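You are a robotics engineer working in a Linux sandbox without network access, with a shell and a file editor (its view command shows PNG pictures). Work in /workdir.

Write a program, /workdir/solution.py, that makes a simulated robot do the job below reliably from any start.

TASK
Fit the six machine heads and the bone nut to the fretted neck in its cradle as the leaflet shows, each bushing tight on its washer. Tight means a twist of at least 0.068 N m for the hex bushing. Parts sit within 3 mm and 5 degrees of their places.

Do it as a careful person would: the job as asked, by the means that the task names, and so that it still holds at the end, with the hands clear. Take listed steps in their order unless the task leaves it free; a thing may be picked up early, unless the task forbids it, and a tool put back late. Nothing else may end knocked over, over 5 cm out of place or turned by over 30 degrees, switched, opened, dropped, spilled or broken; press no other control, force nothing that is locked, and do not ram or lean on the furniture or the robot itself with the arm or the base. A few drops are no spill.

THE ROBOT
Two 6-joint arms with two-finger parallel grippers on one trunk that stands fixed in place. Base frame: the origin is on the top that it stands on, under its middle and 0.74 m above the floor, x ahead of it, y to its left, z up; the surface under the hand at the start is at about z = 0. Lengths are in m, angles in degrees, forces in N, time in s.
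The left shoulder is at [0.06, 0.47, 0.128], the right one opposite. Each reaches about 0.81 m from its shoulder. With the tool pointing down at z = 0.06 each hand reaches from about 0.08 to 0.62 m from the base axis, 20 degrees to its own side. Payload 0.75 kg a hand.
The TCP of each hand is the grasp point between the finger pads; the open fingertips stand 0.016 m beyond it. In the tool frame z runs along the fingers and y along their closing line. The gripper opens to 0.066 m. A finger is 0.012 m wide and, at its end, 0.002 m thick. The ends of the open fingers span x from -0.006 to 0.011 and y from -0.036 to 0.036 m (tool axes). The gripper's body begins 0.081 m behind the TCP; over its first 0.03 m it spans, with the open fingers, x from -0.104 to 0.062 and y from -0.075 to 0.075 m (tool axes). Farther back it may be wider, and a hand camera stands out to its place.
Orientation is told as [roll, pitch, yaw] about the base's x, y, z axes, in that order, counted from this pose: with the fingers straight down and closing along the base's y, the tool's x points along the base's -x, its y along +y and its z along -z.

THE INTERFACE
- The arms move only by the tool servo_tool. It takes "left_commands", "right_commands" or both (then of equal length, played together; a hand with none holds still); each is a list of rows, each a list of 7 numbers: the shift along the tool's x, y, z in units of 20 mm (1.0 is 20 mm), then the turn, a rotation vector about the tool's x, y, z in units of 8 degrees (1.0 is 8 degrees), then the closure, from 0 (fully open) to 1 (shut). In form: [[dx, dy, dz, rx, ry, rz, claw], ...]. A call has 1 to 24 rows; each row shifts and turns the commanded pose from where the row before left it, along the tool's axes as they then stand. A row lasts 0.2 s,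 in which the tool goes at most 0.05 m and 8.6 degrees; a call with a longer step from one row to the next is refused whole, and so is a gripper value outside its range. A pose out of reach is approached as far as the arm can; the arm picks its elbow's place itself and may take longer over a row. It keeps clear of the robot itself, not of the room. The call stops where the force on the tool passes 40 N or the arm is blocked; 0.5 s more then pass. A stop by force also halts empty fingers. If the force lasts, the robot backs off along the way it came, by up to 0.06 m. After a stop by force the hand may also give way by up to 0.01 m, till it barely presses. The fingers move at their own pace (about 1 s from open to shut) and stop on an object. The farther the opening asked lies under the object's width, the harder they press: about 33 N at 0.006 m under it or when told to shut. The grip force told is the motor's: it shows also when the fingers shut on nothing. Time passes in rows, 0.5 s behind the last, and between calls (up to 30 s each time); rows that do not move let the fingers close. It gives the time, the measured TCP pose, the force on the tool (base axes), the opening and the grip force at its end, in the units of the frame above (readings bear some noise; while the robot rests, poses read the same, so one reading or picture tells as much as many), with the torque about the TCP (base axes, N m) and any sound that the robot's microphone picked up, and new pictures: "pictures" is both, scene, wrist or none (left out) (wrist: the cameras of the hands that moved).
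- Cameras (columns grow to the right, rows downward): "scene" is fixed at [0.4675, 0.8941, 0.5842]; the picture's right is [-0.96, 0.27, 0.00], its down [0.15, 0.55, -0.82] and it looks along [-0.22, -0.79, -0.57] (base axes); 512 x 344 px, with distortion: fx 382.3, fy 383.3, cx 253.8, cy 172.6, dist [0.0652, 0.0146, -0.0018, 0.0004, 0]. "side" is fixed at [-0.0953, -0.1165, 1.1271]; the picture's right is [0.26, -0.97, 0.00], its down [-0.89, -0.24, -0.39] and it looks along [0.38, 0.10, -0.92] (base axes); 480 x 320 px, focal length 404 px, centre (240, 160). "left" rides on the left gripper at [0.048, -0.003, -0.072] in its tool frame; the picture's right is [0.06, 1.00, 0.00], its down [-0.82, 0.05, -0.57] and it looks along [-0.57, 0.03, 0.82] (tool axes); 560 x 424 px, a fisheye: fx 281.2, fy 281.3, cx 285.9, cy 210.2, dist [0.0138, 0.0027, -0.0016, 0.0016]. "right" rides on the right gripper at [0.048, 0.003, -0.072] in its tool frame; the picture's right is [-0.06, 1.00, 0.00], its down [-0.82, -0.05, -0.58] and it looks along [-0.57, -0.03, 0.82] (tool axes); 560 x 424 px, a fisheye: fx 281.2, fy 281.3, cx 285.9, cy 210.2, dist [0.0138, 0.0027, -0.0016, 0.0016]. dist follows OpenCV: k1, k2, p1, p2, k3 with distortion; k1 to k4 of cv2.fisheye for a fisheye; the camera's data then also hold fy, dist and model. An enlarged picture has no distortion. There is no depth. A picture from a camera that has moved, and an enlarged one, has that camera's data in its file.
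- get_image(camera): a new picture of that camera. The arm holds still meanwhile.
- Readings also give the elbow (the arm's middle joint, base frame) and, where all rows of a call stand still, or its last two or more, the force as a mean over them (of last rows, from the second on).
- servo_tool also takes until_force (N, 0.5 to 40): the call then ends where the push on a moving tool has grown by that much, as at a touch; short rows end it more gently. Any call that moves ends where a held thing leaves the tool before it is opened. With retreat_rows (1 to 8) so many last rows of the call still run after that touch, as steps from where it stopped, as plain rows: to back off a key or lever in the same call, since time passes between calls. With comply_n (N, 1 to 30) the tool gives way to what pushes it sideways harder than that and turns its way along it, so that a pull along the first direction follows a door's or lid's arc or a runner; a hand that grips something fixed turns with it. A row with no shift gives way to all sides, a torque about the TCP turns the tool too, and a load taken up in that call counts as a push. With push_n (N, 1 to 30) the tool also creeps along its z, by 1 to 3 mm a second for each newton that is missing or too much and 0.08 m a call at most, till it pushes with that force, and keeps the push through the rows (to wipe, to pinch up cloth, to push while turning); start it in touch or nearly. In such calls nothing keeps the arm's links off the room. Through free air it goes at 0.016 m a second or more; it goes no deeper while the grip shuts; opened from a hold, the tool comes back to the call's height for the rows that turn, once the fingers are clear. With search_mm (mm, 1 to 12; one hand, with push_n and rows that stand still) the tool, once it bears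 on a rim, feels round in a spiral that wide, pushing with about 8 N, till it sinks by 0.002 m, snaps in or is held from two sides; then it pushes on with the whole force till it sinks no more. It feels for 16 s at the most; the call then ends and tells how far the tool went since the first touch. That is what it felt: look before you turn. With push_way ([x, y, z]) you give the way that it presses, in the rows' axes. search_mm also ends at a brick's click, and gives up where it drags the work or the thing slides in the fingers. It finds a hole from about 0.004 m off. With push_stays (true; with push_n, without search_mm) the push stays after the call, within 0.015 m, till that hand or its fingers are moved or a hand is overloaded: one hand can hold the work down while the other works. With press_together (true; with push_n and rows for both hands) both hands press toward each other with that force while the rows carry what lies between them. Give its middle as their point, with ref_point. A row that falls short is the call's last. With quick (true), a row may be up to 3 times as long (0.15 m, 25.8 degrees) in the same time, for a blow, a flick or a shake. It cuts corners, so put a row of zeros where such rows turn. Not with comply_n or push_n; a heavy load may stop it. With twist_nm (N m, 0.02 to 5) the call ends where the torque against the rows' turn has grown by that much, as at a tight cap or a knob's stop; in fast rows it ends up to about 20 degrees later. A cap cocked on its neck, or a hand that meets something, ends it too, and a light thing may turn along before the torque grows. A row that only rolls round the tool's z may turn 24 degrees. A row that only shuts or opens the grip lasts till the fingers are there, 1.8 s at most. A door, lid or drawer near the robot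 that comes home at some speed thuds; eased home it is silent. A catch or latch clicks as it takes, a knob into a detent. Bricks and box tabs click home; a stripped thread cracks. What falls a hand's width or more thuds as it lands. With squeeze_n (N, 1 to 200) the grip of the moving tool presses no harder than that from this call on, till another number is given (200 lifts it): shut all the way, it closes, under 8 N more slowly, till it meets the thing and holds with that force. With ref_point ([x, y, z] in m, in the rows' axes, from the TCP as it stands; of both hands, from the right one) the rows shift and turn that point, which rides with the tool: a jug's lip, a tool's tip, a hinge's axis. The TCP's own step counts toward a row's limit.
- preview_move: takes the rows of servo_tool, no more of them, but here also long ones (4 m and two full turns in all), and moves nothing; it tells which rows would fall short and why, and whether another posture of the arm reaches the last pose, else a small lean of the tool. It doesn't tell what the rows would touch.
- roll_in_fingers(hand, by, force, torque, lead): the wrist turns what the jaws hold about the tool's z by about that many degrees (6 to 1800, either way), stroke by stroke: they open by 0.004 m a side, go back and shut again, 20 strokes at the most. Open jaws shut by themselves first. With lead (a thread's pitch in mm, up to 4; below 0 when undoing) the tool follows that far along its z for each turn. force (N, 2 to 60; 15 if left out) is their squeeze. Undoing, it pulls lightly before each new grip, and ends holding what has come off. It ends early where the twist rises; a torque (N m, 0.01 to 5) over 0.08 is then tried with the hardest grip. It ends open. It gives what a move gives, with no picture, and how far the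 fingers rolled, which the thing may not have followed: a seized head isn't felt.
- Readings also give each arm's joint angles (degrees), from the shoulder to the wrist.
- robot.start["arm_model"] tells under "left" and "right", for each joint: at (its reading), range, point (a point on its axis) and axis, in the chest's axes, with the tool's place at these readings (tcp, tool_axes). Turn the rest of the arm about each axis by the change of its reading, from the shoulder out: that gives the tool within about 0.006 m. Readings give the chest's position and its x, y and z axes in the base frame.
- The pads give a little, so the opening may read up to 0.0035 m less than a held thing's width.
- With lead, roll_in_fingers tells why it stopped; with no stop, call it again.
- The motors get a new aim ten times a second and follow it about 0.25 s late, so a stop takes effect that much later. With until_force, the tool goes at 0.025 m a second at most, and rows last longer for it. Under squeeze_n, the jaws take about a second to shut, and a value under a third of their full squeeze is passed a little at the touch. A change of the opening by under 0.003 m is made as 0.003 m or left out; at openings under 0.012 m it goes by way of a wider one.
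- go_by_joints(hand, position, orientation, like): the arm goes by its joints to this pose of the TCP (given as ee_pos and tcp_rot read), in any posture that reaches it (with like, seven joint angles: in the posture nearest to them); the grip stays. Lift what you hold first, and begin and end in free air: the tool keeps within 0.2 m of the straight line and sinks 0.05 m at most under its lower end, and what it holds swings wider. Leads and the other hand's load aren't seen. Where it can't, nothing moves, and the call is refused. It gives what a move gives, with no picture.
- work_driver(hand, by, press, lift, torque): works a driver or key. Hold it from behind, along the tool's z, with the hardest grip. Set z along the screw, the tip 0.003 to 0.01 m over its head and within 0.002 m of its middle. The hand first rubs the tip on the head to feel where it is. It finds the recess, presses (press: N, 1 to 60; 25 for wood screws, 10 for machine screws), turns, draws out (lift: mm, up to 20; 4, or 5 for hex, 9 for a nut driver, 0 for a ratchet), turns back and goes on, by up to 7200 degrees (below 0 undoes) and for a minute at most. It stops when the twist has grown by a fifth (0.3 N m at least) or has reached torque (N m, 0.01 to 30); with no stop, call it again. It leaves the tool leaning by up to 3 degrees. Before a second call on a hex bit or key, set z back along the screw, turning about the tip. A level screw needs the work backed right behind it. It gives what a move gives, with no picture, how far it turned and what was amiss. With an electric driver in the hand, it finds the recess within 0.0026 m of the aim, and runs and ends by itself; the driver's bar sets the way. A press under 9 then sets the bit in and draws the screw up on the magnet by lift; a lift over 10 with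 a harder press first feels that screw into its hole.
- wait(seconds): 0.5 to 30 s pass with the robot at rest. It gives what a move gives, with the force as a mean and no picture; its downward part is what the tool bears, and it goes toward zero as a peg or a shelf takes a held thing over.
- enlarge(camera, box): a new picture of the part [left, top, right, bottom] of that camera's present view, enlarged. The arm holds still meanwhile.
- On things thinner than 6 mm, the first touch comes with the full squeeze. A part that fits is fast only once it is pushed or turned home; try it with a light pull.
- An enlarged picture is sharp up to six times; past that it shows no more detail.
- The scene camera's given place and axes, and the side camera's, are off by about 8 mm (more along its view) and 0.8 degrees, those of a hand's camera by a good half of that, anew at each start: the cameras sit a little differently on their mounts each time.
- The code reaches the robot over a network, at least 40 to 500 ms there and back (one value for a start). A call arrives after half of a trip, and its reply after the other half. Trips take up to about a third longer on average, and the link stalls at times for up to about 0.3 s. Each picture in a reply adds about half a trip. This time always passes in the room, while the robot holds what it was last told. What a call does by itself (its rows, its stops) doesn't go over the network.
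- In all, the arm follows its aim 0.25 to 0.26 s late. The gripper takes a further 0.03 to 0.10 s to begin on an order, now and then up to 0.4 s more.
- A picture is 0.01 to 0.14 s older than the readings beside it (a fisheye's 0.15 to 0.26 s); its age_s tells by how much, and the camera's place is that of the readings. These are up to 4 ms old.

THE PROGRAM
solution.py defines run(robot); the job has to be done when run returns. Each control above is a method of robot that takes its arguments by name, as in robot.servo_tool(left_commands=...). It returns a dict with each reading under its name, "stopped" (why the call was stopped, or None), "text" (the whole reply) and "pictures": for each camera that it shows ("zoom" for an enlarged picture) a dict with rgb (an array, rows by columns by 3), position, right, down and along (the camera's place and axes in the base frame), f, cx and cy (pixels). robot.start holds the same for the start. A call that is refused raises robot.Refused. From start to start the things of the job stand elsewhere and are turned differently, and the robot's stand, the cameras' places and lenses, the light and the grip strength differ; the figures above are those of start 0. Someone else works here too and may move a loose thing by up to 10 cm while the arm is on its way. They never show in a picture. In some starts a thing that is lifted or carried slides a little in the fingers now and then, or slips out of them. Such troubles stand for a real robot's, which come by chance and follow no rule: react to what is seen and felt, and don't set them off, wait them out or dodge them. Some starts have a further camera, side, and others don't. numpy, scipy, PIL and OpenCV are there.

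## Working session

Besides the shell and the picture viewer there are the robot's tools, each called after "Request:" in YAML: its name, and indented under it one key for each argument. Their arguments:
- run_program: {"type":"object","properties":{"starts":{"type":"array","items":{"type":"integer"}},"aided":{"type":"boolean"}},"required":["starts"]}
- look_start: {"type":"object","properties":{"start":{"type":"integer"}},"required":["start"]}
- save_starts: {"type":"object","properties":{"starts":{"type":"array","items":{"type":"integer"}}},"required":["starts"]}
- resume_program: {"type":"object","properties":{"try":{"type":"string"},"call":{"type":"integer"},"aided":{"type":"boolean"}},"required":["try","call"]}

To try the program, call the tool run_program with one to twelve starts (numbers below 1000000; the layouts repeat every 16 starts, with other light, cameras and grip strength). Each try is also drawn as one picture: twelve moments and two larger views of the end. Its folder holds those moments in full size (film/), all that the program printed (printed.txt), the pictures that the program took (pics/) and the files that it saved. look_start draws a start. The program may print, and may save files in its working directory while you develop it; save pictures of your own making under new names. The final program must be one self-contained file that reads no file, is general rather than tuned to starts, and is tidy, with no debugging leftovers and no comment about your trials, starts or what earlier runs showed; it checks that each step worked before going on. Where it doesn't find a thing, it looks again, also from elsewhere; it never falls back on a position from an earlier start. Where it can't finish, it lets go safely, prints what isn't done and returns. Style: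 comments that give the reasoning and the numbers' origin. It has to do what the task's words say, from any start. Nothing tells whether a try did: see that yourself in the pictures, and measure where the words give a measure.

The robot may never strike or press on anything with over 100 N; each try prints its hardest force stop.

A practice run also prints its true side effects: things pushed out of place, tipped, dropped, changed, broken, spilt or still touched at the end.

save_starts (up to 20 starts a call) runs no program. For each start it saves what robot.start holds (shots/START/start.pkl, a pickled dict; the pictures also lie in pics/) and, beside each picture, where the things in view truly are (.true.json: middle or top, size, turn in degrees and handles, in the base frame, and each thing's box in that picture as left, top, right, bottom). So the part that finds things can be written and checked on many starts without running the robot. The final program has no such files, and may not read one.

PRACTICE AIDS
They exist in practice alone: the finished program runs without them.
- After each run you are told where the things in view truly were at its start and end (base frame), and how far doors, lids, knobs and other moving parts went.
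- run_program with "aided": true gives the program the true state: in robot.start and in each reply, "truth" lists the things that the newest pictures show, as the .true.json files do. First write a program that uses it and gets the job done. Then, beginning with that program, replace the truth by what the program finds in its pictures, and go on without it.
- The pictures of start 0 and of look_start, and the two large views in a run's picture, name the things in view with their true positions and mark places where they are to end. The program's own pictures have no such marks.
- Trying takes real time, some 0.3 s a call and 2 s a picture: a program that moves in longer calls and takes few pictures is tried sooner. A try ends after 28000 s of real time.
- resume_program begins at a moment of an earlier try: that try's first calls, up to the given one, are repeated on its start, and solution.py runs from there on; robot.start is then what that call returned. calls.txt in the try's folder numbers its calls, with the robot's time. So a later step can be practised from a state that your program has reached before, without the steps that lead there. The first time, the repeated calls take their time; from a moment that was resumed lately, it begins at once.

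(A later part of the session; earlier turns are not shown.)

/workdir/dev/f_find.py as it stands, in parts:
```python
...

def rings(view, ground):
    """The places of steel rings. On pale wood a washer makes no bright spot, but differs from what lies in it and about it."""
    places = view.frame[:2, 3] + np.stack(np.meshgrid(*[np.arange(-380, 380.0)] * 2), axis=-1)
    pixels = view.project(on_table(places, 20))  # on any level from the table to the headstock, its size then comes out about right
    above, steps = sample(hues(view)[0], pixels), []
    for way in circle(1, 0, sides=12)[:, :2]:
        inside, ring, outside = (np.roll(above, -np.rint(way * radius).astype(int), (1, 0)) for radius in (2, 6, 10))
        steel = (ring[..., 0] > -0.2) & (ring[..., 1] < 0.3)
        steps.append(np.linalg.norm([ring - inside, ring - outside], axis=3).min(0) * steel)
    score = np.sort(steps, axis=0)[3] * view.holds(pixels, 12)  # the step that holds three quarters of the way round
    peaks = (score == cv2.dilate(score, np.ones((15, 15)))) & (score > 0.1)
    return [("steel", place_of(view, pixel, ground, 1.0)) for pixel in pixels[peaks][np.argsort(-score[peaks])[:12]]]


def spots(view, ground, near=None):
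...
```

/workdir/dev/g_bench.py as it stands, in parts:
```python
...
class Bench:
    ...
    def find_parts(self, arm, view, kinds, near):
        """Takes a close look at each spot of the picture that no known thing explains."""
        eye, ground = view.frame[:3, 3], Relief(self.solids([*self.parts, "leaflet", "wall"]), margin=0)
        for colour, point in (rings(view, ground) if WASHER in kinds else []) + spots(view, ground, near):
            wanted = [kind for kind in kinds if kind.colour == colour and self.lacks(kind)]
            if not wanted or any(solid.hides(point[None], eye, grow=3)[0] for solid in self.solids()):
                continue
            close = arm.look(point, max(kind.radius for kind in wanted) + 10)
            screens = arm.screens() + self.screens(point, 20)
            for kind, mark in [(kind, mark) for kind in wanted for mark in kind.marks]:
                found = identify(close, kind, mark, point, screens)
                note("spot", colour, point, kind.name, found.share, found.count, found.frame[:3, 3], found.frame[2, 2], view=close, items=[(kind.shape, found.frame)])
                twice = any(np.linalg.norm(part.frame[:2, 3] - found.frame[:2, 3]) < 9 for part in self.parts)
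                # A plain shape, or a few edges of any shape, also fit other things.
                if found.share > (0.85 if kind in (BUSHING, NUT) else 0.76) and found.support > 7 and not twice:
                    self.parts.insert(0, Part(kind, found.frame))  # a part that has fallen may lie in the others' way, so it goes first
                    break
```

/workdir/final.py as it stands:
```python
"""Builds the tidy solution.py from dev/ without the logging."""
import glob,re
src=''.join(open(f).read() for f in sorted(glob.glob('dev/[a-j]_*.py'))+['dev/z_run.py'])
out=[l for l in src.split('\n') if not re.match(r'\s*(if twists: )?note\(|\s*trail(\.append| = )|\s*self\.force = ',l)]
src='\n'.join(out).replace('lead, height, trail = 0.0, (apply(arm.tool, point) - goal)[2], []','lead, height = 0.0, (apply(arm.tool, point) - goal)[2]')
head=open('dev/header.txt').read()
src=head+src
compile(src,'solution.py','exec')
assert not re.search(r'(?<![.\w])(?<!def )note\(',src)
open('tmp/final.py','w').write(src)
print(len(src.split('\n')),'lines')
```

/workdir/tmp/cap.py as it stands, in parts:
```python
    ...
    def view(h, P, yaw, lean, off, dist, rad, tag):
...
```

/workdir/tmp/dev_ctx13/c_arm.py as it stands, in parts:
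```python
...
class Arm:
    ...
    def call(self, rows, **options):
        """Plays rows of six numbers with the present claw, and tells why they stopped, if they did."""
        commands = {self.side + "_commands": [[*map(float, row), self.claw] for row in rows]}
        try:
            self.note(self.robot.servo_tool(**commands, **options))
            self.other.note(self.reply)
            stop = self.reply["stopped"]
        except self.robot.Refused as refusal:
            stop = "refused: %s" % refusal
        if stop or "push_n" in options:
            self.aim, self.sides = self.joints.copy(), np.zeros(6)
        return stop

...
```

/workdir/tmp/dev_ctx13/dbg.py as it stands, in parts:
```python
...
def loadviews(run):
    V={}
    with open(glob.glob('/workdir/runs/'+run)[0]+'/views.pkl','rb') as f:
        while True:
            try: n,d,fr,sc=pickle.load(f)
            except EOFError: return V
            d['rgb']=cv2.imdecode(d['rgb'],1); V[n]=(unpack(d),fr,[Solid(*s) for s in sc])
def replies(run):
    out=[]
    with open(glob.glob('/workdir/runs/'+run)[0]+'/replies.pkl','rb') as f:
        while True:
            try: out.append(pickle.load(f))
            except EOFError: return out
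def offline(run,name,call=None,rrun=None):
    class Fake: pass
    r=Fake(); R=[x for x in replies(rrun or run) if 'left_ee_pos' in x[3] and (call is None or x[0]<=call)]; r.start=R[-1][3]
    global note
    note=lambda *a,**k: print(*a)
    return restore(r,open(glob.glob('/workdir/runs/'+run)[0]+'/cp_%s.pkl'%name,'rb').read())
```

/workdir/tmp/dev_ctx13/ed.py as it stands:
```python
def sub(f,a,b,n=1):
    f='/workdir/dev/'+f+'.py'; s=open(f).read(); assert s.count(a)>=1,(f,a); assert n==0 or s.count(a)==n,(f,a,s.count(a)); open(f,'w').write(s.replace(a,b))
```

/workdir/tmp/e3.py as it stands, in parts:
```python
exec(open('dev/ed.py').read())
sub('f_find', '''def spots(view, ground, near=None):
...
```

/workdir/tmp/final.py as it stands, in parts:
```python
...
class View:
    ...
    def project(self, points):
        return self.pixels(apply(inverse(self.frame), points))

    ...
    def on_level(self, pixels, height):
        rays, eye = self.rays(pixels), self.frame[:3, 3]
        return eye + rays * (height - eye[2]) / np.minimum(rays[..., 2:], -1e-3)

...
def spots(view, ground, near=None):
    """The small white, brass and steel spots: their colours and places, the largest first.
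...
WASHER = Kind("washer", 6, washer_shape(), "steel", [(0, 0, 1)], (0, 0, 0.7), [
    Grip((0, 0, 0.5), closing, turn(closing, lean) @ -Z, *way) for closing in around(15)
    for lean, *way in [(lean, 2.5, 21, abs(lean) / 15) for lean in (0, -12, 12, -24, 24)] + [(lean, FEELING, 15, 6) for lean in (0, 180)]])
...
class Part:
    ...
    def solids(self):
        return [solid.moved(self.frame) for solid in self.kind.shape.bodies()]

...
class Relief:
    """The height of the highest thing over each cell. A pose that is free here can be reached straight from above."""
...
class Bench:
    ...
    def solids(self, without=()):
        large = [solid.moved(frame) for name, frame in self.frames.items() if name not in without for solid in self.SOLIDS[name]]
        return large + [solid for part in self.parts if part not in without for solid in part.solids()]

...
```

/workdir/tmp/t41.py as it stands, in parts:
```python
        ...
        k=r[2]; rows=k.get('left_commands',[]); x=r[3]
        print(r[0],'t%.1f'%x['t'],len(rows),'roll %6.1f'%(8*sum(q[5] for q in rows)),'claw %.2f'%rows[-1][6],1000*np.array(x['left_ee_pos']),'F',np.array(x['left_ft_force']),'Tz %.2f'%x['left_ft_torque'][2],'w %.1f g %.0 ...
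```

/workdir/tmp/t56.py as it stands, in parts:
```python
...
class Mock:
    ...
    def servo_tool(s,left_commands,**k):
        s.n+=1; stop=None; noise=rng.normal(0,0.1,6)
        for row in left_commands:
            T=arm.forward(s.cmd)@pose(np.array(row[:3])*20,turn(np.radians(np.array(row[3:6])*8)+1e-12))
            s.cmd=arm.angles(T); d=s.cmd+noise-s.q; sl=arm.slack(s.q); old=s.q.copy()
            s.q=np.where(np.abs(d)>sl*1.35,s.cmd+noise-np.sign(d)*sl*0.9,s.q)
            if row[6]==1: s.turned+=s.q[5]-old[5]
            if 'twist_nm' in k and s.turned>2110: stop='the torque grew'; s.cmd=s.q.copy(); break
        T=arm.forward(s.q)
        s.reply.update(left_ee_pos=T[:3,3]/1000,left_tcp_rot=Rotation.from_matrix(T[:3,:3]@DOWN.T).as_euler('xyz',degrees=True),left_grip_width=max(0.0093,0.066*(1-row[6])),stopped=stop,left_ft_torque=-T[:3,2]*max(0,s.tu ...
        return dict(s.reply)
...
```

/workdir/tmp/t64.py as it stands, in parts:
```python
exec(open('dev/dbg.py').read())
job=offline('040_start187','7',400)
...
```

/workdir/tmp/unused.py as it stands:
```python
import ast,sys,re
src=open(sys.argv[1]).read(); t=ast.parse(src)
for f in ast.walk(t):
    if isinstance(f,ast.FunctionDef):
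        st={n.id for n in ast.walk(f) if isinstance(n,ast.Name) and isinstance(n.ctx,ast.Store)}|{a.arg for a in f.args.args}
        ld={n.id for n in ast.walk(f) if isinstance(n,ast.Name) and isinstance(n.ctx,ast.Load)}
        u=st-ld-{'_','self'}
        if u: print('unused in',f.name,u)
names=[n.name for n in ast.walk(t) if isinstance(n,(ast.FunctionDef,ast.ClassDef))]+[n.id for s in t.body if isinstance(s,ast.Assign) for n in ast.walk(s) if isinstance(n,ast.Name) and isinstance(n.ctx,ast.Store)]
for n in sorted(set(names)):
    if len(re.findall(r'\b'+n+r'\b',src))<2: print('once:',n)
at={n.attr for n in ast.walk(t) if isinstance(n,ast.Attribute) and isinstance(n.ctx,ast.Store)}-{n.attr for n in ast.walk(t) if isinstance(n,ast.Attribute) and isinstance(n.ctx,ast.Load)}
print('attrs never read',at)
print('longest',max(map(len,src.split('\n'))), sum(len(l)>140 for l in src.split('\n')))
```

Request:
run_program:
  starts: [203,192,198,202]

```text
start 203: the program ran to its end; ended at 292 s after 143 calls; force stops 0; side effects: none; picture: runs/043_start203/film.png
truly, at the start (base frame, m): fretted maple neck middle [0.424, -0.229, 0.014], turned -91.0 degrees; slotted bone nut middle [0.492, -0.109, 0.005], turned -160.0 degrees; machine head middle [0.293, 0.189, 0.02], turned -93.0 degrees; dished washer middle [0.426, 0.312, 0.018], turned -82.0 degrees; machine head middle [0.58, 0.422, 0.02], turned 153.0 degrees; dished washer middle [0.431, 0.278, 0.018], turned -82.0 degrees; machine head middle [0.139, 0.13, 0.02], turned 143.0 degrees; dished washer middle [0.436, 0.245, 0.018], turned -82.0 degrees; machine head middle [0.296, 0.297, 0.02], turned 72.0 degrees; dished washer middle [0.441, 0.211, 0.018], turned -82.0 degrees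; machine head middle [0.352, 0.363, 0.02], turned 42.0 degrees; dished washer middle [0.446, 0.177, 0.018], turned -82.0 degrees; machine head middle [0.116, 0.253, 0.02], turned -116.0 degrees; dished washer middle [0.45, 0.144, 0.018], turned -82.0 degrees; hex bushing middle [0.5, 0.085, 0.005], turned 30.0 degrees; hex bushing middle [0.375, 0.422, 0.005], turned 130.0 degrees
truly, at the end (base frame, m): fretted maple neck middle [0.424, -0.229, 0.014], turned -91.0 degrees; slotted bone nut middle [0.492, -0.109, 0.005], turned -160.0 degrees; machine head middle [0.293, 0.189, 0.02], turned -93.0 degrees; machine head middle [0.58, 0.422, 0.02], turned 153.0 degrees; machine head middle [0.139, 0.13, 0.02], turned 143.0 degrees; machine head middle [0.296, 0.297, 0.02], turned 72.0 degrees; machine head middle [0.352, 0.363, 0.02], turned 42.0 degrees; dished washer middle [0.444, 0.179, 0.018], turned -82.0 degrees; machine head middle [0.116, 0.253, 0.02], turned -116.0 degrees; dished washer middle [0.27, 0.142, 0.001], turned -67.0 degrees; hex bushing middle [0.5, 0.085, 0.005], turned 30.0 degrees; hex bushing middle [0.375, 0.422, 0.005], turned 130.0 degrees; hex bushing middle [0.506, -0.038, 0.005], turned 108.0 degrees; hex bushing middle [0.556, 0.35, 0.005], turned -110.0 degrees; hex bushing middle [0.544, 0.153, 0.005], turned 21.0 degrees; hex bushing middle [0.658, 0.163, 0.005], turned 180.0 degrees
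mishap the fingers missed the washer
mishap a washer has been moved
mishap no grip on a washer suits its place

start 192: the program ran to its end; ended at 451 s after 253 calls; force stops 0; side effects: none; picture: runs/043_start192/film.png
truly, at the start (base frame, m): fretted maple neck middle [0.416, -0.225, 0.014], turned -88.0 degrees; slotted bone nut middle [0.093, -0.011, 0.005], turned 179.0 degrees; machine head middle [0.267, 0.454, 0.02], turned -42.0 degrees; dished washer middle [0.447, 0.347, 0.018], turned -90.0 degrees; machine head middle [0.271, 0.231, 0.02], turned 109.0 degrees; dished washer middle [0.447, 0.313, 0.018], turned -90.0 degrees; machine head middle [0.375, 0.2, 0.02], turned 161.0 degrees; dished washer middle [0.447, 0.279, 0.018], turned -90.0 degrees; machine head middle [0.289, 0.293, 0.02], turned 32.0 degrees; dished washer middle [0.447, 0.245, 0.018], turned -90.0 degrees; machine head middle [0.628, 0.415, 0.02], turned 7.0 degrees; dished washer middle [0.447, 0.211, 0.018], turned -90.0 degrees; machine head middle [0.206, 0.298, 0.02], turned -131.0 degrees; dished washer middle [0.447, 0.177, 0.018], turned -90.0 degrees; hex bushing middle [0.552, 0.237, 0.005], turned 71.0 degrees; hex bushing middle [0.594, 0.308, 0.005], turned -32.0 degrees
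truly, at the end (base frame, m): fretted maple neck middle [0.416, -0.225, 0.014], turned -88.0 degrees; slotted bone nut middle [0.093, -0.011, 0.005], turned 179.0 degrees; machine head middle [0.267, 0.454, 0.02], turned -42.0 degrees; dished washer middle [0.445, 0.347, 0.018], turned -90.0 degrees; machine head middle [0.271, 0.231, 0.02], turned 109.0 degrees; dished washer middle [0.185, 0.184, 0.001], turned -127.0 degrees; machine head middle [0.375, 0.2, 0.02], turned 161.0 degrees; dished washer middle [0.164, 0.108, 0.001], turned 6.0 degrees; machine head middle [0.289, 0.293, 0.02], turned 32.0 degrees; dished washer middle [0.445, 0.245, 0.018], turned -90.0 degrees; machine head middle [0.628, 0.415, 0.02], turned 7.0 degrees; dished washer middle [0.445, 0.211, 0.018], turned -90.0 degrees; machine head middle [0.206, 0.298, 0.02], turned -131.0 degrees; dished washer middle [0.276, 0.132, 0.015], turned 29.0 degrees; hex bushing middle [0.594, 0.308, 0.005], turned -32.0 degrees; hex bushing middle [0.378, 0.319, 0.005], turned 5.0 degrees
mishap no grip on a washer suits its place
mishap the washer slipped from the fingers

start 198: the program ran to its end; ended at 471 s after 310 calls; force stops 0; side effects: none; picture: runs/043_start198/film.png
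truly, at the start (base frame, m): fretted maple neck middle [0.369, -0.194, 0.014], turned -89.0 degrees; slotted bone nut middle [0.451, -0.01, 0.005], turned -33.0 degrees; machine head middle [0.096, 0.302, 0.02], turned 76.0 degrees; dished washer middle [0.406, 0.347, 0.018], turned -93.0 degrees; machine head middle [0.091, 0.12, 0.02], turned -149.0 degrees; dished washer middle [0.405, 0.313, 0.018], turned -93.0 degrees; machine head middle [0.118, 0.19, 0.02], turned 41.0 degrees; dished washer middle [0.403, 0.279, 0.018], turned -93.0 degrees; machine head middle [0.33, 0.384, 0.02], turned -22.0 degrees; dished washer middle [0.402, 0.245, 0.018], turned -93.0 degrees; machine head middle [0.614, 0.335, 0.02], turned -98.0 degrees; dished washer middle [0.4, 0.211, 0.018], turned -93.0 degrees; machine head middle [0.246, 0.32, 0.02], turned 24.0 degrees; dished washer middle [0.398, 0.177, 0.018], turned -93.0 degrees; hex bushing middle [0.577, 0.25, 0.005], turned 74.0 degrees; hex bushing middle [0.503, 0.231, 0.005], turned 47.0 degrees
truly, at the end (base frame, m): fretted maple neck middle [0.369, -0.194, 0.014], turned -89.0 degrees; slotted bone nut middle [0.451, -0.01, 0.005], turned -33.0 degrees; machine head middle [0.096, 0.302, 0.02], turned 76.0 degrees; dished washer middle [0.406, 0.347, 0.018], turned -93.0 degrees; machine head middle [0.091, 0.12, 0.02], turned -149.0 degrees; dished washer middle [0.404, 0.313, 0.018], turned -93.0 degrees; machine head middle [0.118, 0.19, 0.02], turned 41.0 degrees; dished washer middle [0.21, 0.139, 0.007], turned 154.0 degrees; machine head middle [0.33, 0.384, 0.02], turned -22.0 degrees; dished washer middle [0.401, 0.245, 0.018], turned -93.0 degrees; machine head middle [0.614, 0.335, 0.02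], turned -98.0 degrees; dished washer middle [0.399, 0.211, 0.018], turned -93.0 degrees; machine head middle [0.246, 0.32, 0.02], turned 24.0 degrees; dished washer middle [0.25, 0.211, 0.001], turned 9.0 degrees; hex bushing middle [0.577, 0.25, 0.005], turned 74.0 degrees; hex bushing middle [0.503, 0.231, 0.005], turned 47.0 degrees
mishap the fingers missed the washer
mishap a washer is no longer where it was
mishap no grip on a washer suits its place

start 202: the program ran to its end; ended at 1047 s after 652 calls; force stops 0; side effects: none; picture: runs/043_start202/film.png
truly, at the start (base frame, m): fretted maple neck middle [0.413, -0.172, 0.014], turned -90.0 degrees; slotted bone nut middle [0.481, 0.099, 0.005], turned 9.0 degrees; machine head middle [0.382, 0.274, 0.02], turned -160.0 degrees; dished washer middle [0.453, 0.392, 0.018], turned -96.0 degrees; machine head middle [0.384, 0.388, 0.02], turned -175.0 degrees; dished washer middle [0.449, 0.359, 0.018], turned -96.0 degrees; machine head middle [0.289, 0.353, 0.02], turned 115.0 degrees; dished washer middle [0.446, 0.325, 0.018], turned -96.0 degrees; machine head middle [0.314, 0.414, 0.02], turned 88.0 degrees; dished washer middle [0.442, 0.291, 0.018], turned -96.0 degrees; machine head middle [0.59, 0.473, 0.02], turned -166.0 degrees; dished washer middle [0.439, 0.257, 0.018], turned -96.0 degrees; machine head middle [0.673, 0.245, 0.02], turned 29.0 degrees; dished washer middle [0.436, 0.223, 0.018], turned -96.0 degrees; hex bushing middle [0.482, 0.474, 0.005], turned -19.0 degrees; hex bushing middle [0.342, 0.327, 0.005], turned 151.0 degrees
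truly, at the end (base frame, m): fretted maple neck middle [0.413, -0.172, 0.014], turned -90.0 degrees; slotted bone nut middle [0.481, 0.099, 0.005], turned 9.0 degrees; machine head middle [0.382, 0.274, 0.02], turned -160.0 degrees; dished washer middle [0.453, 0.393, 0.018], turned -96.0 degrees; machine head middle [0.384, 0.388, 0.02], turned -175.0 degrees; dished washer middle [0.253, 0.264, 0.001], turned -2.0 degrees; machine head middle [0.289, 0.353, 0.02], turned 115.0 degrees; dished washer middle [0.179, 0.222, 0.001], turned -83.0 degrees; machine head middle [0.314, 0.414, 0.02], turned 88.0 degrees; dished washer middle [0.442, 0.292, 0.018], turned -96.0 degrees; machine head middle [0.59, 0.473, 0.02], turned -166.0 degrees; dished washer middle [0.438, 0.258, 0.018], turned -96.0 degrees; machine head middle [0.673, 0.245, 0.02], turned 29.0 degrees; dished washer middle [0.271, 0.197, 0.007], turned 44.0 degrees; hex bushing middle [0.482, 0.474, 0.005], turned -19.0 degrees; hex bushing middle [0.342, 0.327, 0.005], turned 151.0 degrees
mishap the fingers missed the washer
mishap a washer is no longer where it was
mishap the fingers missed the washer
mishap the washer slipped from the fingers
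```

```bash
cd /workdir; for s in 203 192 198 202; do echo == $s; awk '/plan washer/{f=1} f' runs/043_start$s/log.txt | grep -E "plan|spot steel.*washer 0\.[789]|gripped|MISHAP|FOUND|HELD|in hand|TURNED|descend|LOST" | sed 's/descend.*->/descend ->/' | cut -c1-150 | head -48; done
```

```text
== 203
[76 164] plan washer [452.24 143.7   15.85] cost 0.00 direct left grip 0
[84 179] descend -> [-0.47  0.41 -0.49] 0.43
[85 181] gripped 13.70 33.20
[87 182] in hand True [ 0.15  0.17 -0.96] [-0.42 -0.74  0.58]
[94 193] descend -> [ 0.42  2.63 -0.07] 0.72
[118 226] spot steel [418.77 311.19  25.  ] washer 0.92 67 [427.25 313.13  17.28] 1.00 #62
[119 226] spot steel [423.73 278.14  24.  ] washer 0.94 78 [433.06 279.45  16.41] 1.00 #63
[120 226] spot steel [428.64 245.76  24.  ] washer 0.92 96 [437.76 245.45  16.89] 1.00 #64
[124 235] spot steel [272.92 131.27  20.  ] washer 0.91 170 [276.98 133.52  14.  ] 1.00 #67
[124 235] FOUND [-21.14  87.08 -13.  ]
[124 235] plan washer [276.98 133.52  14.  ] cost 20.63 via left grip 436
[132 258] descend -> [0.24 0.38 0.53] 0.25
[135 262] gripped 0.00 24.80
[137 266] MISHAP the fingers missed the washer
[138 268] FOUND [-21.78  87.31 -12.72]
[138 268] plan washer [276.35 133.75  14.28] cost 20.74 via left grip 294
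[141 281] MISHAP a washer has been moved
[142 284] FOUND [-26.78  95.29 -26.54]
[142 284] MISHAP no grip on a washer suits its place
== 192
[76 164] plan washer [447.14 177.35  16.72] cost 0.00 direct left grip 21
[83 176] descend -> [ 0.14 -0.95 -0.11] 0.47
[84 178] gripped 13.60 32.90
[86 179] in hand True [ 0.91 -0.87 -1.  ] [-0.17 -0.89  0.09]
[91 189] descend -> [ 0.95  1.17 -0.35] 0.64
[115 222] spot steel [273.28 135.22  20.  ] washer 0.89 170 [276.36 131.58  14.03] 1.00 #65
[115 222] FOUND [-20.45  84.15 -12.97]
[115 222] MISHAP no grip on a washer suits its place
[115 222] FOUND [151.18 266.22  -9.74]
[115 222] plan washer [446.91 314.65  17.26] cost 0.00 direct left grip 28
[127 247] descend -> [0.02 0.33 0.  ] 0.77
[128 248] gripped 12.80 32.70
[130 250] in hand True [ 0.16 -0.05 -0.61] [-0.47 -0.09 -1.27]
[130 250] HELD OK
[136 260] descend -> [ 0.48  0.99 -0.27] 0.67
[138 263] plan washer [446.86 280.64  17.12] cost 0.01 direct left grip 49
[146 275] descend -> [-0.03 -0.55 -0.79] 0.56
[147 276] gripped 13.20 33.00
[149 278] in hand True [ 0.43  0.14 -1.6 ] [ 0.13 -0.29 -0.89]
[154 287] descend -> [ 0.72  0.82 -0.22] 0.34
[178 319] spot steel [274.26 134.74  20.  ] washer 0.91 181 [276.21 131.26  13.51] 1.00 #86
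[179 319] spot steel [331.26 128.74  20.  ] washer 0.89 170 [334.06 125.96  14.5 ] 1.00 #87
[179 319] FOUND [ 37.22  78.2  -12.5 ]
[179 319] plan washer [334.06 125.96  14.5 ] cost 19.59 via left grip 234
[186 339] descend -> [ 0.03 -0.49  0.6 ] 0.33
[189 344] gripped 12.40 32.90
[190 346] MISHAP the washer slipped from the fingers
[192 347] LOST washer [333.04 128.46  17.24] #89
[214 376] spot steel [274.21 135.06  20.  ] washer 0.90 180 [276.26 131.43  13.51] 1.00 #106
[215 376] spot steel [330.21 125.06  20.  ] washer 0.92 169 [333.86 121.35  14.35] 1.00 #107
[215 376] FOUND [ 36.98  73.59 -12.65]
[215 376] plan washer [333.86 121.35  14.35] cost 22.00 via left grip 310
[221 396] descend -> [ 0.03  0.64 -0.3 ] 0.44
[224 400] gripped 12.60 33.20
[226 402] in hand True [ 0.14  0.55 -1.41] [ 0.5  -0.59 -0.27]
[233 412] descend -> [-1.9  -1.15  0.96] 0.32
[235 415] plan washer [365.96 426.29   0.  ] cost 6.28 direct left grip 40
[241 432] descend -> [-0.17 -0.21  0.43] 0.50
[244 436] gripped 12.80 33.40
[246 438] in hand True [ 1.39 -0.3  -2.64] [-0.78 -0.52 -0.03]
[246 438] HELD OK
[251 447] descend -> [ 1.26  1.64 -0.19] 0.50
== 198
[73 147] plan washer [401.43 171.25  16.8 ] cost 0.00 direct left grip 0
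[79 161] descend -> [ 0.05 -0.07 -0.34] 0.59
[80 162] gripped 13.60 32.90
[82 164] in hand True [ 0.12 -0.17 -0.6 ] [ 0.02 -1.19 -0.85]
[88 171] descend -> [0.21 0.57 1.02] 0.28
[112 199] spot steel [396.52 239.69  26.  ] washer 0.91 111 [405.68 239.63  17.81] 1.00 #64
[113 199] spot steel [273.11 131.63  20.  ] washer 0.91 170 [276.69 128.06  14.65] 1.00 #65
[113 199] FOUND [ 28.09  83.94 -12.35]
[113 199] plan washer [276.69 128.06  14.65] cost 19.69 via left grip 282
[120 219] descend -> [-0.15  0.3  -0.13] 0.27
[123 223] gripped 12.60 32.90
[125 225] in hand True [-1.05 -0.94 -1.79] [0.15 3.13 0.67]
[131 237] descend -> [-0.58 -0.75  0.3 ] 0.30
[133 240] plan washer [250.46 208.36   0.  ] cost 6.10 direct left grip 103
[140 255] descend -> [ 0.09 -0.16 -0.05] 0.15
[143 259] gripped 12.80 32.90
[145 261] in hand True [-2.96  5.03 -2.67] [ 1.03 -0.89  0.04]
[151 267] descend -> [1.03 0.6  0.65] 0.34
[153 270] plan washer [250.04 215.56   0.  ] cost 6.19 direct left grip 117
[159 283] descend -> [0.16 0.1  0.03] 0.24
[162 288] gripped 12.80 33.00
[164 289] in hand True [ 1.52 -0.94 -3.07] [ 1.5  -0.82  1.17]
[164 289] HELD OK
[169 296] descend -> [0.38 0.61 0.85] 0.19
[171 299] plan washer [408.36 273.67  16.79] cost 0.00 direct left grip 42
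[178 309] descend -> [ 0.37 -0.46 -0.05] 0.55
[179 310] gripped 13.60 33.00
[181 311] in hand True [ 0.4   0.1  -0.55] [ 0.29 -0.23  0.09]
[185 319] descend -> [-0.19  0.5   0.89] 0.48
[209 346] spot steel [219.22 132.72  20.  ] washer 0.91 170 [221.94 129.65  14.99] 1.00 #90
[209 346] FOUND [-26.67  84.68 -12.01]
[209 346] plan washer [221.94 129.65  14.99] cost 21.48 via left grip 232
[221 366] descend -> [-0.33  0.27  0.4 ] 1.02
[225 371] gripped 0.00 25.50
[227 374] MISHAP the fingers missed the washer
[228 375] FOUND [-26.95  84.74 -12.44]
[228 375] plan washer [221.67 129.72  14.56] cost 24.24 via left grip 232
[230 382] MISHAP a washer is no longer where it was
[253 409] spot steel [394.47 206.93  24.  ] washer 0.92 97 [403.74 205.65  17.03] 1.00 #109
[254 409] spot steel [402.15 338.97  25.  ] washer 0.91 45 [410.91 341.44  18.07] 1.00 #110
[255 409] spot steel [400.2  305.77  25.  ] washer 0.95 53 [408.99 307.52  18.03] 1.00 #111
[256 409] spot steel [396.43 240.3   24.  ] washer 0.92 83 [405.99 239.57  17.17] 1.00 #112
[257 409] spot steel [249.23 209.69   6.  ] washer 0.87 173 [253.81 207.85   0.85] 1.00 #113
[260 416] spot steel [401.06 336.89  23.  ] washer 0.93 60 [412.64 343.55  16.42] 1.00 #115
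[261 416] spot steel [394.61 235.95  22.  ] washer 0.91 69 [406.95 241.51  15.95] 1.00 #116
[265 424] spot steel [254.58 208.7    6.  ] washer 0.92 170 [254.17 207.85   1.62] 1.00 #119
[266 424] spot steel [254.86 208.87   6.  ] washer 0.92 171 [254.3  207.82   1.88] 1.00 #120
[269 430] spot steel [252.73 208.43   6.  ] washer 0.92 139 [253.71 208.07   0.18] 1.00 #122
== 202
[73 150] plan washer [431.14 224.47  16.74] cost 0.00 direct left grip 28
[81 164] descend -> [ 0.38  0.5  -0.36] 0.43
[82 165] gripped 12.90 32.70
[84 167] in hand True [ 0.63 -0.43 -1.03] [ 1.05 -0.93 -0.43]
[89 175] descend -> [1.51 1.18 0.29] 0.40
[113 205] spot steel [270.34 186.98  20.  ] washer 0.91 171 [272.53 183.95  14.66] 1.00 #61
[113 205] FOUND [-19.65  86.2  -12.34]
[113 205] plan washer [272.53 183.95  14.66] cost 23.06 via left grip 198
[123 229] descend -> [0.12 0.47 0.8 ] 0.68
[126 233] gripped 0.00 24.70
[128 236] MISHAP the fingers missed the washer
[129 238] FOUND [-19.74  86.88 -12.08]
[129 238] plan washer [272.43 184.63  14.92] cost 22.27 via left grip 340
[132 251] MISHAP a washer is no longer where it was
[155 281] spot steel [431.78 327.09  23.  ] washer 0.92 73 [440.65 328.49  16.23] 1.00 #80
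[156 281] spot steel [433.56 359.3   24.  ] washer 0.94 59 [442.92 362.08  17.09] 1.00 #81
[157 281] spot steel [437.49 392.65  24.  ] washer 0.96 46 [446.07 395.78  17.15] 1.00 #82
[165 300] spot steel [426.16 258.61  26.  ] washer 0.87 60 [431.35 259.23  18.95] 1.00 #87
[166 300] spot steel [430.08 290.92  26.  ] washer 0.90 52 [434.46 292.6   19.18] 1.00 #88
[171 308] spot steel [432.46 292.17  29.  ] washer 0.89 127 [435.99 293.96  19.97] 1.00 #92
[172 308] spot steel [439.24 357.09  29.  ] washer 0.89 119 [442.09 360.68  21.12] 1.00 #93
[173 308] spot steel [442.68 390.72  26.  ] washer 0.88 113 [446.65 395.51  18.72] 1.00 #94
[174 308] spot steel [428.58 259.22  29.  ] washer 0.87 130 [432.74 260.24  20.47] 1.00 #95
[177 317] spot steel [428.69 294.46  25.  ] washer 0.93 42 [434.47 294.02  18.36] 1.00 #97
[182 325] spot steel [434.82 288.11  27.  ] washer 0.89 100 [436.31 291.95  19.46] 1.00 #101
[183 325] spot steel [430.92 254.95  27.  ] washer 0.87 116 [433.47 258.96  18.37] 1.00 #102
[184 325] spot steel [443.9  386.59  26.  ] washer 0.93 57 [446.16 392.62  19.4 ] 1.00 #103
[185 325] spot steel [441.53 355.02  24.  ] washer 0.91 66 [443.57 360.84  17.3 ] 1.00 #104
[190 334] spot steel [425.53 261.57  27.  ] washer 0.91 104 [432.08 260.63  20.01] 1.00 #108
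[191 334] spot steel [435.29 360.12  27.  ] washer 0.90 105 [442.18 361.51  19.53] 1.00 #109
[192 334] spot steel [429.28 294.59  26.  ] washer 0.92 104 [436.38 293.95  18.84] 1.00 #110
[193 334] spot steel [438.95 394.66  25.  ] washer 0.91 102 [446.83 395.33  18.03] 1.00 #111
[208 364] spot steel [442.43 395.56  29.  ] washer 0.87 147 [446.94 395.53  20.64] 1.00 #121
[209 364] spot steel [439.78 363.48  28.  ] washer 0.83 143 [444.16 361.77  19.32] 1.00 #122
[210 364] spot steel [431.77 262.88  29.  ] washer 0.88 102 [434.   261.05  20.59] 1.00 #123
[211 364] spot steel [436.62 328.73  29.  ] washer 0.82 143 [440.64 328.3   20.9 ] 1.00 #124
[222 381] spot steel [430.29 267.27  26.  ] washer 0.95 48 [433.99 262.28  19.47] 1.00 #132
[223 381] spot steel [432.61 300.32  27.  ] washer 0.93 63 [436.96 296.44  20.18] 1.00 #133
[230 389] spot steel [440.59 333.73  29.  ] washer 0.88 65 [442.   331.05  22.02] 1.00 #139
[231 389] spot steel [437.69 300.8   29.  ] washer 0.86 51 [438.84 297.81  22.27] 1.00 #140
[232 389] spot steel [447.37 398.61  29.  ] washer 0.87 83 [448.64 396.77  19.92] 1.00 #141
[233 389] spot steel [436.47 267.14  26.  ] washer 0.91 19 [435.55 262.29  19.96] 1.00 #142
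[234 389] spot steel [444.46 366.65  29.  ] washer 0.88 76 [445.47 364.31  22.09] 1.00 #143
[277 471] FOUND [154.03 261.85  -8.  ]
[277 471] plan washer [444.06 361.7   19.  ] cost 0.00 direct left grip 147
[285 488] descend -> [-0.8  -0.12 -0.31] 0.69
[286 490] gripped 13.60 33.00
[288 491] in hand True [-0.88 -0.89 -1.15] [-0.11 -1.17 -1.65]
```

```bash
cd /workdir && sed -n '/^\[9[5-9] /,/^\[118 /p' runs/043_start203/log.txt | cut -c1-150 | head -24; echo; sed -n '/^\[277 /,/^\[286 /p' runs/043_start202/log.txt | cut -c1-150; awk '/^\[13[5-9] |^\[14[0-9] |^\[15[0-2] /' runs/043_start202/log.txt | cut -c1-150 | head -22; cat > tmp/t65.py <<'EOF'
exec(open('dev/dbg.py').read())
for run,a,b in (('043_start203',131,135),('043_start198',220,225),('043_start202',122,126),('043_start198',119,123),('043_start192',220,224)):
    job=None; print(run)
    for c,name,k,r,_ in replies(run):
        if a<=c<=b and 'left_ee_pos' in r: print('  ',c,name,{x:y for x,y in k.items() if 'commands' not in x},np.round(1000*np.array(r['left_ee_pos']),1),np.round(r['left_tcp_rot'],1),r['left_grip_width'],r['left_ft_force'])
EOF
python3 tmp/t65.py | cut -c1-200
```

```text
[98 200] lookout #46
[100 204] lookout #47
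[102 210] lookout #48
[102 210] large strip 0.89 0.99 [458.45 231.5   -0.99] 7.90 [(231, 0.99)]
[104 216] see 0.38 65 moved [-1.45  0.07  0.62] [179.11  12.52  -1.74] #49
[105 216] see 0.89 161 moved [ 1.04 -0.6   0.27] [-0.02 -0.14 -1.12] #50
[106 216] see 0.89 181 moved [ 0.92 -0.26  0.88] [ 0.4   0.17 -1.08] #51
[107 216] see 0.90 198 moved [ 1.06 -0.21  1.02] [-0.03 -0.37 -1.12] #52
[108 216] see 0.91 205 moved [ 1.25 -0.15  1.12] [-0.17 -1.18  1.23] #53
[109 216] see 0.88 204 moved [ 1.51 -0.05  1.22] [ 0.26 -0.89  0.22] #54
[110 216] see 0.21 59 moved [-2.41 -0.59  0.7 ] [-177.51  -28.97    1.1 ] #55
[111 216] see 0.16 70 moved [-0.62 -1.62  1.45] [-177.37  -26.83    0.14] #56
[112 216] see 0.20 71 moved [-2.14 -2.9   1.07] [-178.74  -18.24    0.51] #57
[113 216] see 0.16 87 moved [-0.17  0.4   1.83] [178.17  23.56   0.36] #58
[114 216] see 0.22 89 moved [-0.73 -0.39  1.62] [177.62  29.05  -0.71] #59
[115 216] see 0.29 40 moved [-0.56  3.85  0.02] [-0.05  0.05  1.01] #60
[117 226] lookout #61
[118 226] spot steel [418.77 311.19  25.  ] washer 0.92 67 [427.25 313.13  17.28] 1.00 #62

[277 471] lookout #171
[277 471] FOUND [154.03 261.85  -8.  ]
[277 471] plan washer [444.06 361.7   19.  ] cost 0.00 direct left grip 147
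[280 482] see 0.92 346 moved [-1.    0.54 -1.67] [-0.51  0.04  1.67] #172
[285 488] descend [-1.  -0.9  5.5] [ 0.2 -0.3  4.4] [ 0.2 -0.3  4.3] -> [-0.8  -0.12 -0.31] 0.69
[286 490] gripped 13.60 33.00
[135 256] lookout #64
[137 260] lookout #65
[139 266] lookout #66
[139 266] large strip 0.89 0.99 [458.13 309.15   0.22] -5.50 [(309, 0.99)]
[141 272] see 0.27 61 moved [-2.77  0.78  1.7 ] [178.59 -17.94   1.34] #67
[142 272] see 0.88 175 moved [ 0.86 -0.39  1.21] [ 0.18  0.07 -0.39] #68
[143 272] see 0.90 192 moved [ 0.75 -0.19  1.59] [0.25 0.32 4.49] #69
[144 272] see 0.89 202 moved [ 0.81 -0.11  1.65] [ 0.08  0.72 -2.81] #70
[145 272] see 0.89 202 moved [ 0.84 -0.12  1.83] [-0.38  0.7  -1.46] #71
[146 272] see 0.89 185 moved [ 1.01 -0.1   1.63] [-0.28  0.33  3.85] #72
[147 272] see 0.17 62 moved [-2.88 -1.2   0.92] [-179.37   14.04   -0.13] #73
[148 272] see 0.14 72 moved [-0.66 -1.99  1.33] [178.87 -18.72   0.03] #74
[149 272] see 0.14 72 moved [-2.03 -2.59  1.49] [178.88 -17.77   0.52] #75
[150 272] see 0.17 74 moved [-1.71  0.29  0.97] [179.15 -16.87   0.17] #76
[151 272] see 0.21 74 moved [-1.72  0.01  1.  ] [179.26 -14.66  -0.19] #77
[152 272] see 0.13 77 moved [-0.44  2.5   1.92] [-179.26   12.63   -1.32] #78
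043_start203
   131 servo_tool {} [276.5 133.5  36. ] [  0.3 -20.3 -77.6] 0.023 [-1.6, 3.0, 2.2]
   132 servo_tool {} [276.5 133.8  35.4] [  0.2 -20.3 -77.6] 0.023 [-1.5, 2.0, 1.7]
   133 servo_tool {'push_n': 4, 'push_way': [0.35261816059898893, -0.00014654879502117168, 0.9357672848199153]} [278.4 131.3  32.8] [  0.5 -20.9 -77.6] 0.0231 [-1.4, 1.6, 8.6]
   134 servo_tool {'push_n': 4, 'push_way': [0.362557993858361, -0.004631998752817584, 0.9319497012591154]} [274.1 128.9  32.6] [  0.3 -20.8 -77.9] 0.0 [-2.7, 2.2, 7.3]
   135 servo_tool {'squeeze_n': 200} [274.1 128.9  32.6] [  0.3 -20.8 -77.9] 0.0 [-3.7, 1.6, 9.0]
043_start198
   220 servo_tool {} [226.3 140.6  32.3] [ -1.9 -18.4 -59.7] 0.0228 [-1.1, 3.1, 1.2]
   221 servo_tool {} [226.2 140.3  33.5] [ -2.  -18.6 -59.6] 0.0228 [2.5, -3.8, -4.6]
   222 servo_tool {} [226.3 140.4  33.5] [ -1.9 -18.6 -59.6] 0.0228 [1.0, 0.1, 2.7]
   223 servo_tool {'push_n': 4, 'push_way': [0.3551721528935229, -0.010523379850648988, 0.9347416756973548]} [228.2 137.2  30.9] [ -2.  -19.5 -59.6] 0.0228 [0.0, 1.2, 11.4]
   224 servo_tool {'push_n': 4, 'push_way': [0.3696865797705824, -0.008488095502244379, 0.9291177454834633]} [222.5 134.2  30.8] [ -2.1 -19.7 -60. ] 0.0 [-2.4, -1.9, 5.7]
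   225 servo_tool {'squeeze_n': 200} [222.5 134.2  30.8] [ -2.1 -19.7 -60. ] 0.0 [-3.3, -1.9, 6.4]
043_start202
   122 servo_tool {} [272.  183.4  35.2] [ -2.1  23.1 114.8] 0.0231 [-0.7, 0.2, 2.3]
   123 servo_tool {} [272.  183.4  35.1] [ -2.1  23.  114.8] 0.0231 [-1.5, 0.0, 1.7]
   124 servo_tool {'push_n': 4, 'push_way': [-0.3608969729095957, 0.008035683007841177, 0.9325710711486218]} [273.5 182.   32. ] [ -1.8  23.5 114.9] 0.0231 [-3.7, 5.0, 10.7]
   125 servo_tool {'push_n': 4, 'push_way': [-0.3694042140575507, 0.002172856979709219, 0.9292662725661944]} [272.2 181.5  32.2] [ -1.8  23.  114.9] 0.0 [-3.4, 3.8, 10.9]
   126 servo_tool {'squeeze_n': 200} [272.2 181.4  32.2] [ -1.8  23.  114.9] 0.0 [-3.5, 4.7, 10.5]
043_start198
   119 servo_tool {} [279.6 140.6  37.3] [ 2.6 24.  74.8] 0.0228 [-1.4, 2.3, 2.1]
   120 servo_tool {} [279.8 140.4  36.6] [ 2.7 24.  74.8] 0.0228 [-1.2, 2.2, 2.2]
   121 servo_tool {'push_n': 4, 'push_way': [-0.37077576720630784, 0.008713976074909563, 0.9286815369509289]} [281.5 138.8  34. ] [ 2.1 24.4 74.5] 0.0231 [-0.1, 3.9, 14.4]
   122 servo_tool {'push_n': 4, 'push_way': [-0.3769416032910963, 0.017973815830521753, 0.9260626164859631]} [279.4 139.   34.1] [ 2.7 24.4 74.9] 0.0126 [-3.6, 4.1, 6.2]
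   123 servo_tool {'squeeze_n': 200} [279.5 138.8  34.2] [ 2.6 24.4 74.8] 0.0126 [-2.4, 2.5, 7.5]
043_start192
   220 servo_tool {} [340.  129.1  33. ] [-2.9 45.  48.8] 0.0234 [0.2, -0.3, 2.0]
   221 servo_tool {} [340.8 130.   29.9] [-2.3 44.9 49.4] 0.0234 [-4.9, 3.4, 1.3]
   222 servo_tool {'push_n': 4, 'push_way': [-0.7022104312852802, 0.0008072795429243668, 0.7119690010765078]} [341.3 129.8  28.2] [-2.1 45.2 49.7] 0.0236 [-6.3, 6.9, 11.4]
   223 servo_tool {'push_n': 4, 'push_way': [-0.7058375526403861, -0.0019351229049798567, 0.7083710924240012]} [342.3 128.7  28.6] [-2.5 45.3 49.7] 0.0126 [-1.8, 2.9, 7.9]
   224 servo_tool {'squeeze_n': 200} [342.3 128.7  28.6] [-2.5 45.3 49.7] 0.0126 [-2.6, 3.1, 8.6]
```

```bash
cd /workdir && cat > tmp/e4.py <<'EOF'
exec(open('dev/ed.py').read())
sub('f_find', '''def rings(view, ground):
    """The places of steel rings. On pale wood a washer makes no bright spot, but differs from what lies in it and about it."""
''', '''def rings(view, ground, known):
    """The steel rings other than those at the known places, the clearest first.

    On pale wood a washer makes no bright spot, but it differs from what shows in it and about it.
    """
''')
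sub('f_find', '''    peaks = (score == cv2.dilate(score, np.ones((15, 15)))) & (score > 0.1)
''', '''    peaks = (score == cv2.dilate(score, np.ones((15, 15)))) & (score > 0.1)
    for place in known:
        peaks &= np.linalg.norm(places - view.on_level(view.project(place), 20)[:2], axis=2) > 8
''')
sub('g_bench', '''        for colour, point in (rings(view, ground) if WASHER in kinds else []) + spots(view, ground, near):
''', '''        washers = rings(view, ground, [part.frame[:3, 3] for part in self.parts if part.kind is WASHER]) if WASHER in kinds else []
        for colour, point in washers + spots(view, ground, near):
''')
EOF
python3 tmp/e4.py && cat > tmp/t66.py <<'EOF'
exec(open('dev/dbg.py').read())
import re
# the lookout in which the washer on the board was found, with the other five known
V=loadviews('043_start203'); v=V[61][0]
job=offline('040_start187','0',80); note=lambda *a,**k: None
ground=Relief(job.bench.solids([*job.bench.parts,'leaflet','wall']),margin=0)
known=[p.frame[:3,3] for p in job.bench.parts if p.kind is WASHER]
for n in (61,65,66):
    if n in V and V[n][0].fisheye:
        t=time.time(); print(n,[p.round().tolist() for _,p in rings(V[n][0],ground,[])],'\n  ->',[p.round().tolist() for _,p in rings(V[n][0],ground,known)],time.time()-t)
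print(len(spots(v,ground,None)))
EOF
python3 tmp/t66.py; python3 final.py && python3 tmp/unused.py tmp/final.py && python3 tmp/undefined.py tmp/final.py | grep -v "unused local" ; diff tmp/final_v1.py tmp/final.py
```

```text
61 [[151.0, 138.0, 6.0], [276.0, 135.0, 15.0], [430.0, 246.0, 22.0], [419.0, 311.0, 24.0], [424.0, 278.0, 24.0], [512.0, -46.0, 6.0], [313.0, 289.0, 6.0]] 
  -> [[151.0, 138.0, 6.0], [276.0, 135.0, 15.0], [512.0, -46.0, 6.0], [313.0, 289.0, 6.0]] 1.0789074897766113
66 [[152.0, 142.0, 6.0], [107.0, 264.0, 6.0], [546.0, 343.0, 6.0], [533.0, 150.0, 6.0], [281.0, 135.0, 6.0]] 
  -> [[152.0, 142.0, 6.0], [107.0, 264.0, 6.0], [546.0, 343.0, 6.0], [533.0, 150.0, 6.0], [281.0, 135.0, 6.0]] 0.9633877277374268
12
2068 lines
unused in see_nest {'spot'}
once: __add__
once: run
attrs never read set()
longest 140 0
unused {'righting_grips', 'STEEL', 'run', 'corner_grip'}
unused members set()
unknown members {'SHAPES', 'SOLIDS'}
946a947,971
> def place_of(view, pixel, ground, rise=MARK_HEIGHT):
>     """The place of a mark on the line of sight to what shows rise mm over the ground."""
>     line = np.array([view.on_level(pixel, height + rise) for height in range(70, -1, -1)])
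>     return view.on_level(pixel, line[np.argmax(line[:, 2] - rise < ground.under(line) + 0.5), 2] - rise + MARK_HEIGHT)
> 
> 
> def rings(view, ground, known):
>     """The steel rings other than those at the known places, the clearest first.
> 
>     On pale wood a washer makes no bright spot, but it differs from what shows in it and about it.
>     """
>     places = view.frame[:2, 3] + np.stack(np.meshgrid(*[np.arange(-380, 380.0)] * 2), axis=-1)
>     pixels = view.project(on_table(places, 20))  # on any level from the table to the headstock, its size then comes out about right
>     above, steps = sample(hues(view)[0], pixels), []
>     for way in circle(1, 0, sides=12)[:, :2]:
>         inside, ring, outside = (np.roll(above, -np.rint(way * radius).astype(int), (1, 0)) for radius in (2, 6, 10))
>         steel = (ring[..., 0] > -0.2) & (ring[..., 1] < 0.3)
>         steps.append(np.linalg.norm([ring - inside, ring - outside], axis=3).min(0) * steel)
>     score = np.sort(steps, axis=0)[3] * view.holds(pixels, 12)  # the step that holds three quarters of the way round
>     peaks = (score == cv2.dilate(score, np.ones((15, 15)))) & (score > 0.1)
>     for place in known:
>         peaks &= np.linalg.norm(places - view.on_level(view.project(place), 20)[:2], axis=2) > 8
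>     return [("steel", place_of(view, pixel, ground, 1.0)) for pixel in pixels[peaks][np.argsort(-score[peaks])[:12]]]
> 
> 
963,964c988
<             line = np.array([view.on_level(pixel, height + MARK_HEIGHT) for height in range(70, -1, -1)])
<             point = line[np.argmax(line[:, 2] - MARK_HEIGHT < ground.under(line) + 0.5)]
---
>             point = place_of(view, pixel, ground)
1043a1068,1075
> def corner_grip(closing, lean):
>     """A leaning grip on a washer that lies close by something tall: it is pinched 1 mm inside the fingertips' lower corner."""
>     approach = turn(closing, lean) @ -Z
>     up, side = -Z * np.sign(approach[2]), np.cross(closing, approach)
>     side *= -np.sign(side @ up)
>     return Grip(0.5 * Z + (2 - side @ up) * up + 2 * approach - 4 * side, closing, approach, FEELING, 15, 8 - 6 * side @ up)
> 
> 
1069a1102
> WASHER.grips += [corner_grip(closing, lean + over) for closing in around(15) for lean in (-45, -33, -20, 20, 33, 45) for over in (0, 180)]
1106,1107c1139,1140
<     def grounded(self):
<         """Its pose, where what is seen within 4 mm of the table is taken to lie on it."""
---
>     def grounded(self, relief):
>         """Its pose, where what is seen within 4 mm of the table or of a top under it is taken to lie on that."""
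1109c1142,1143
<         return shifted(self.frame, -Z * lowest * (lowest < 4))
---
>         over = lowest if lowest < 4 else lowest - relief.under(self.frame[:3, 3])
>         return shifted(self.frame, -Z * over * (lowest < 4 or abs(over) < 4))
1221,1222c1255,1257
<         eye = view.frame[:3, 3]
<         for colour, point in spots(view, Relief(self.solids([*self.parts, "leaflet", "wall"]), margin=0), near):
---
>         eye, ground = view.frame[:3, 3], Relief(self.solids([*self.parts, "leaflet", "wall"]), margin=0)
>         washers = rings(view, ground, [part.frame[:3, 3] for part in self.parts if part.kind is WASHER]) if WASHER in kinds else []
>         for colour, point in washers + spots(view, ground, near):
1294c1329
<         kind, here = part.kind, self.costs(part.kind, part.grounded())
---
>         kind, here = part.kind, self.costs(part.kind, part.grounded(self.tight))
```

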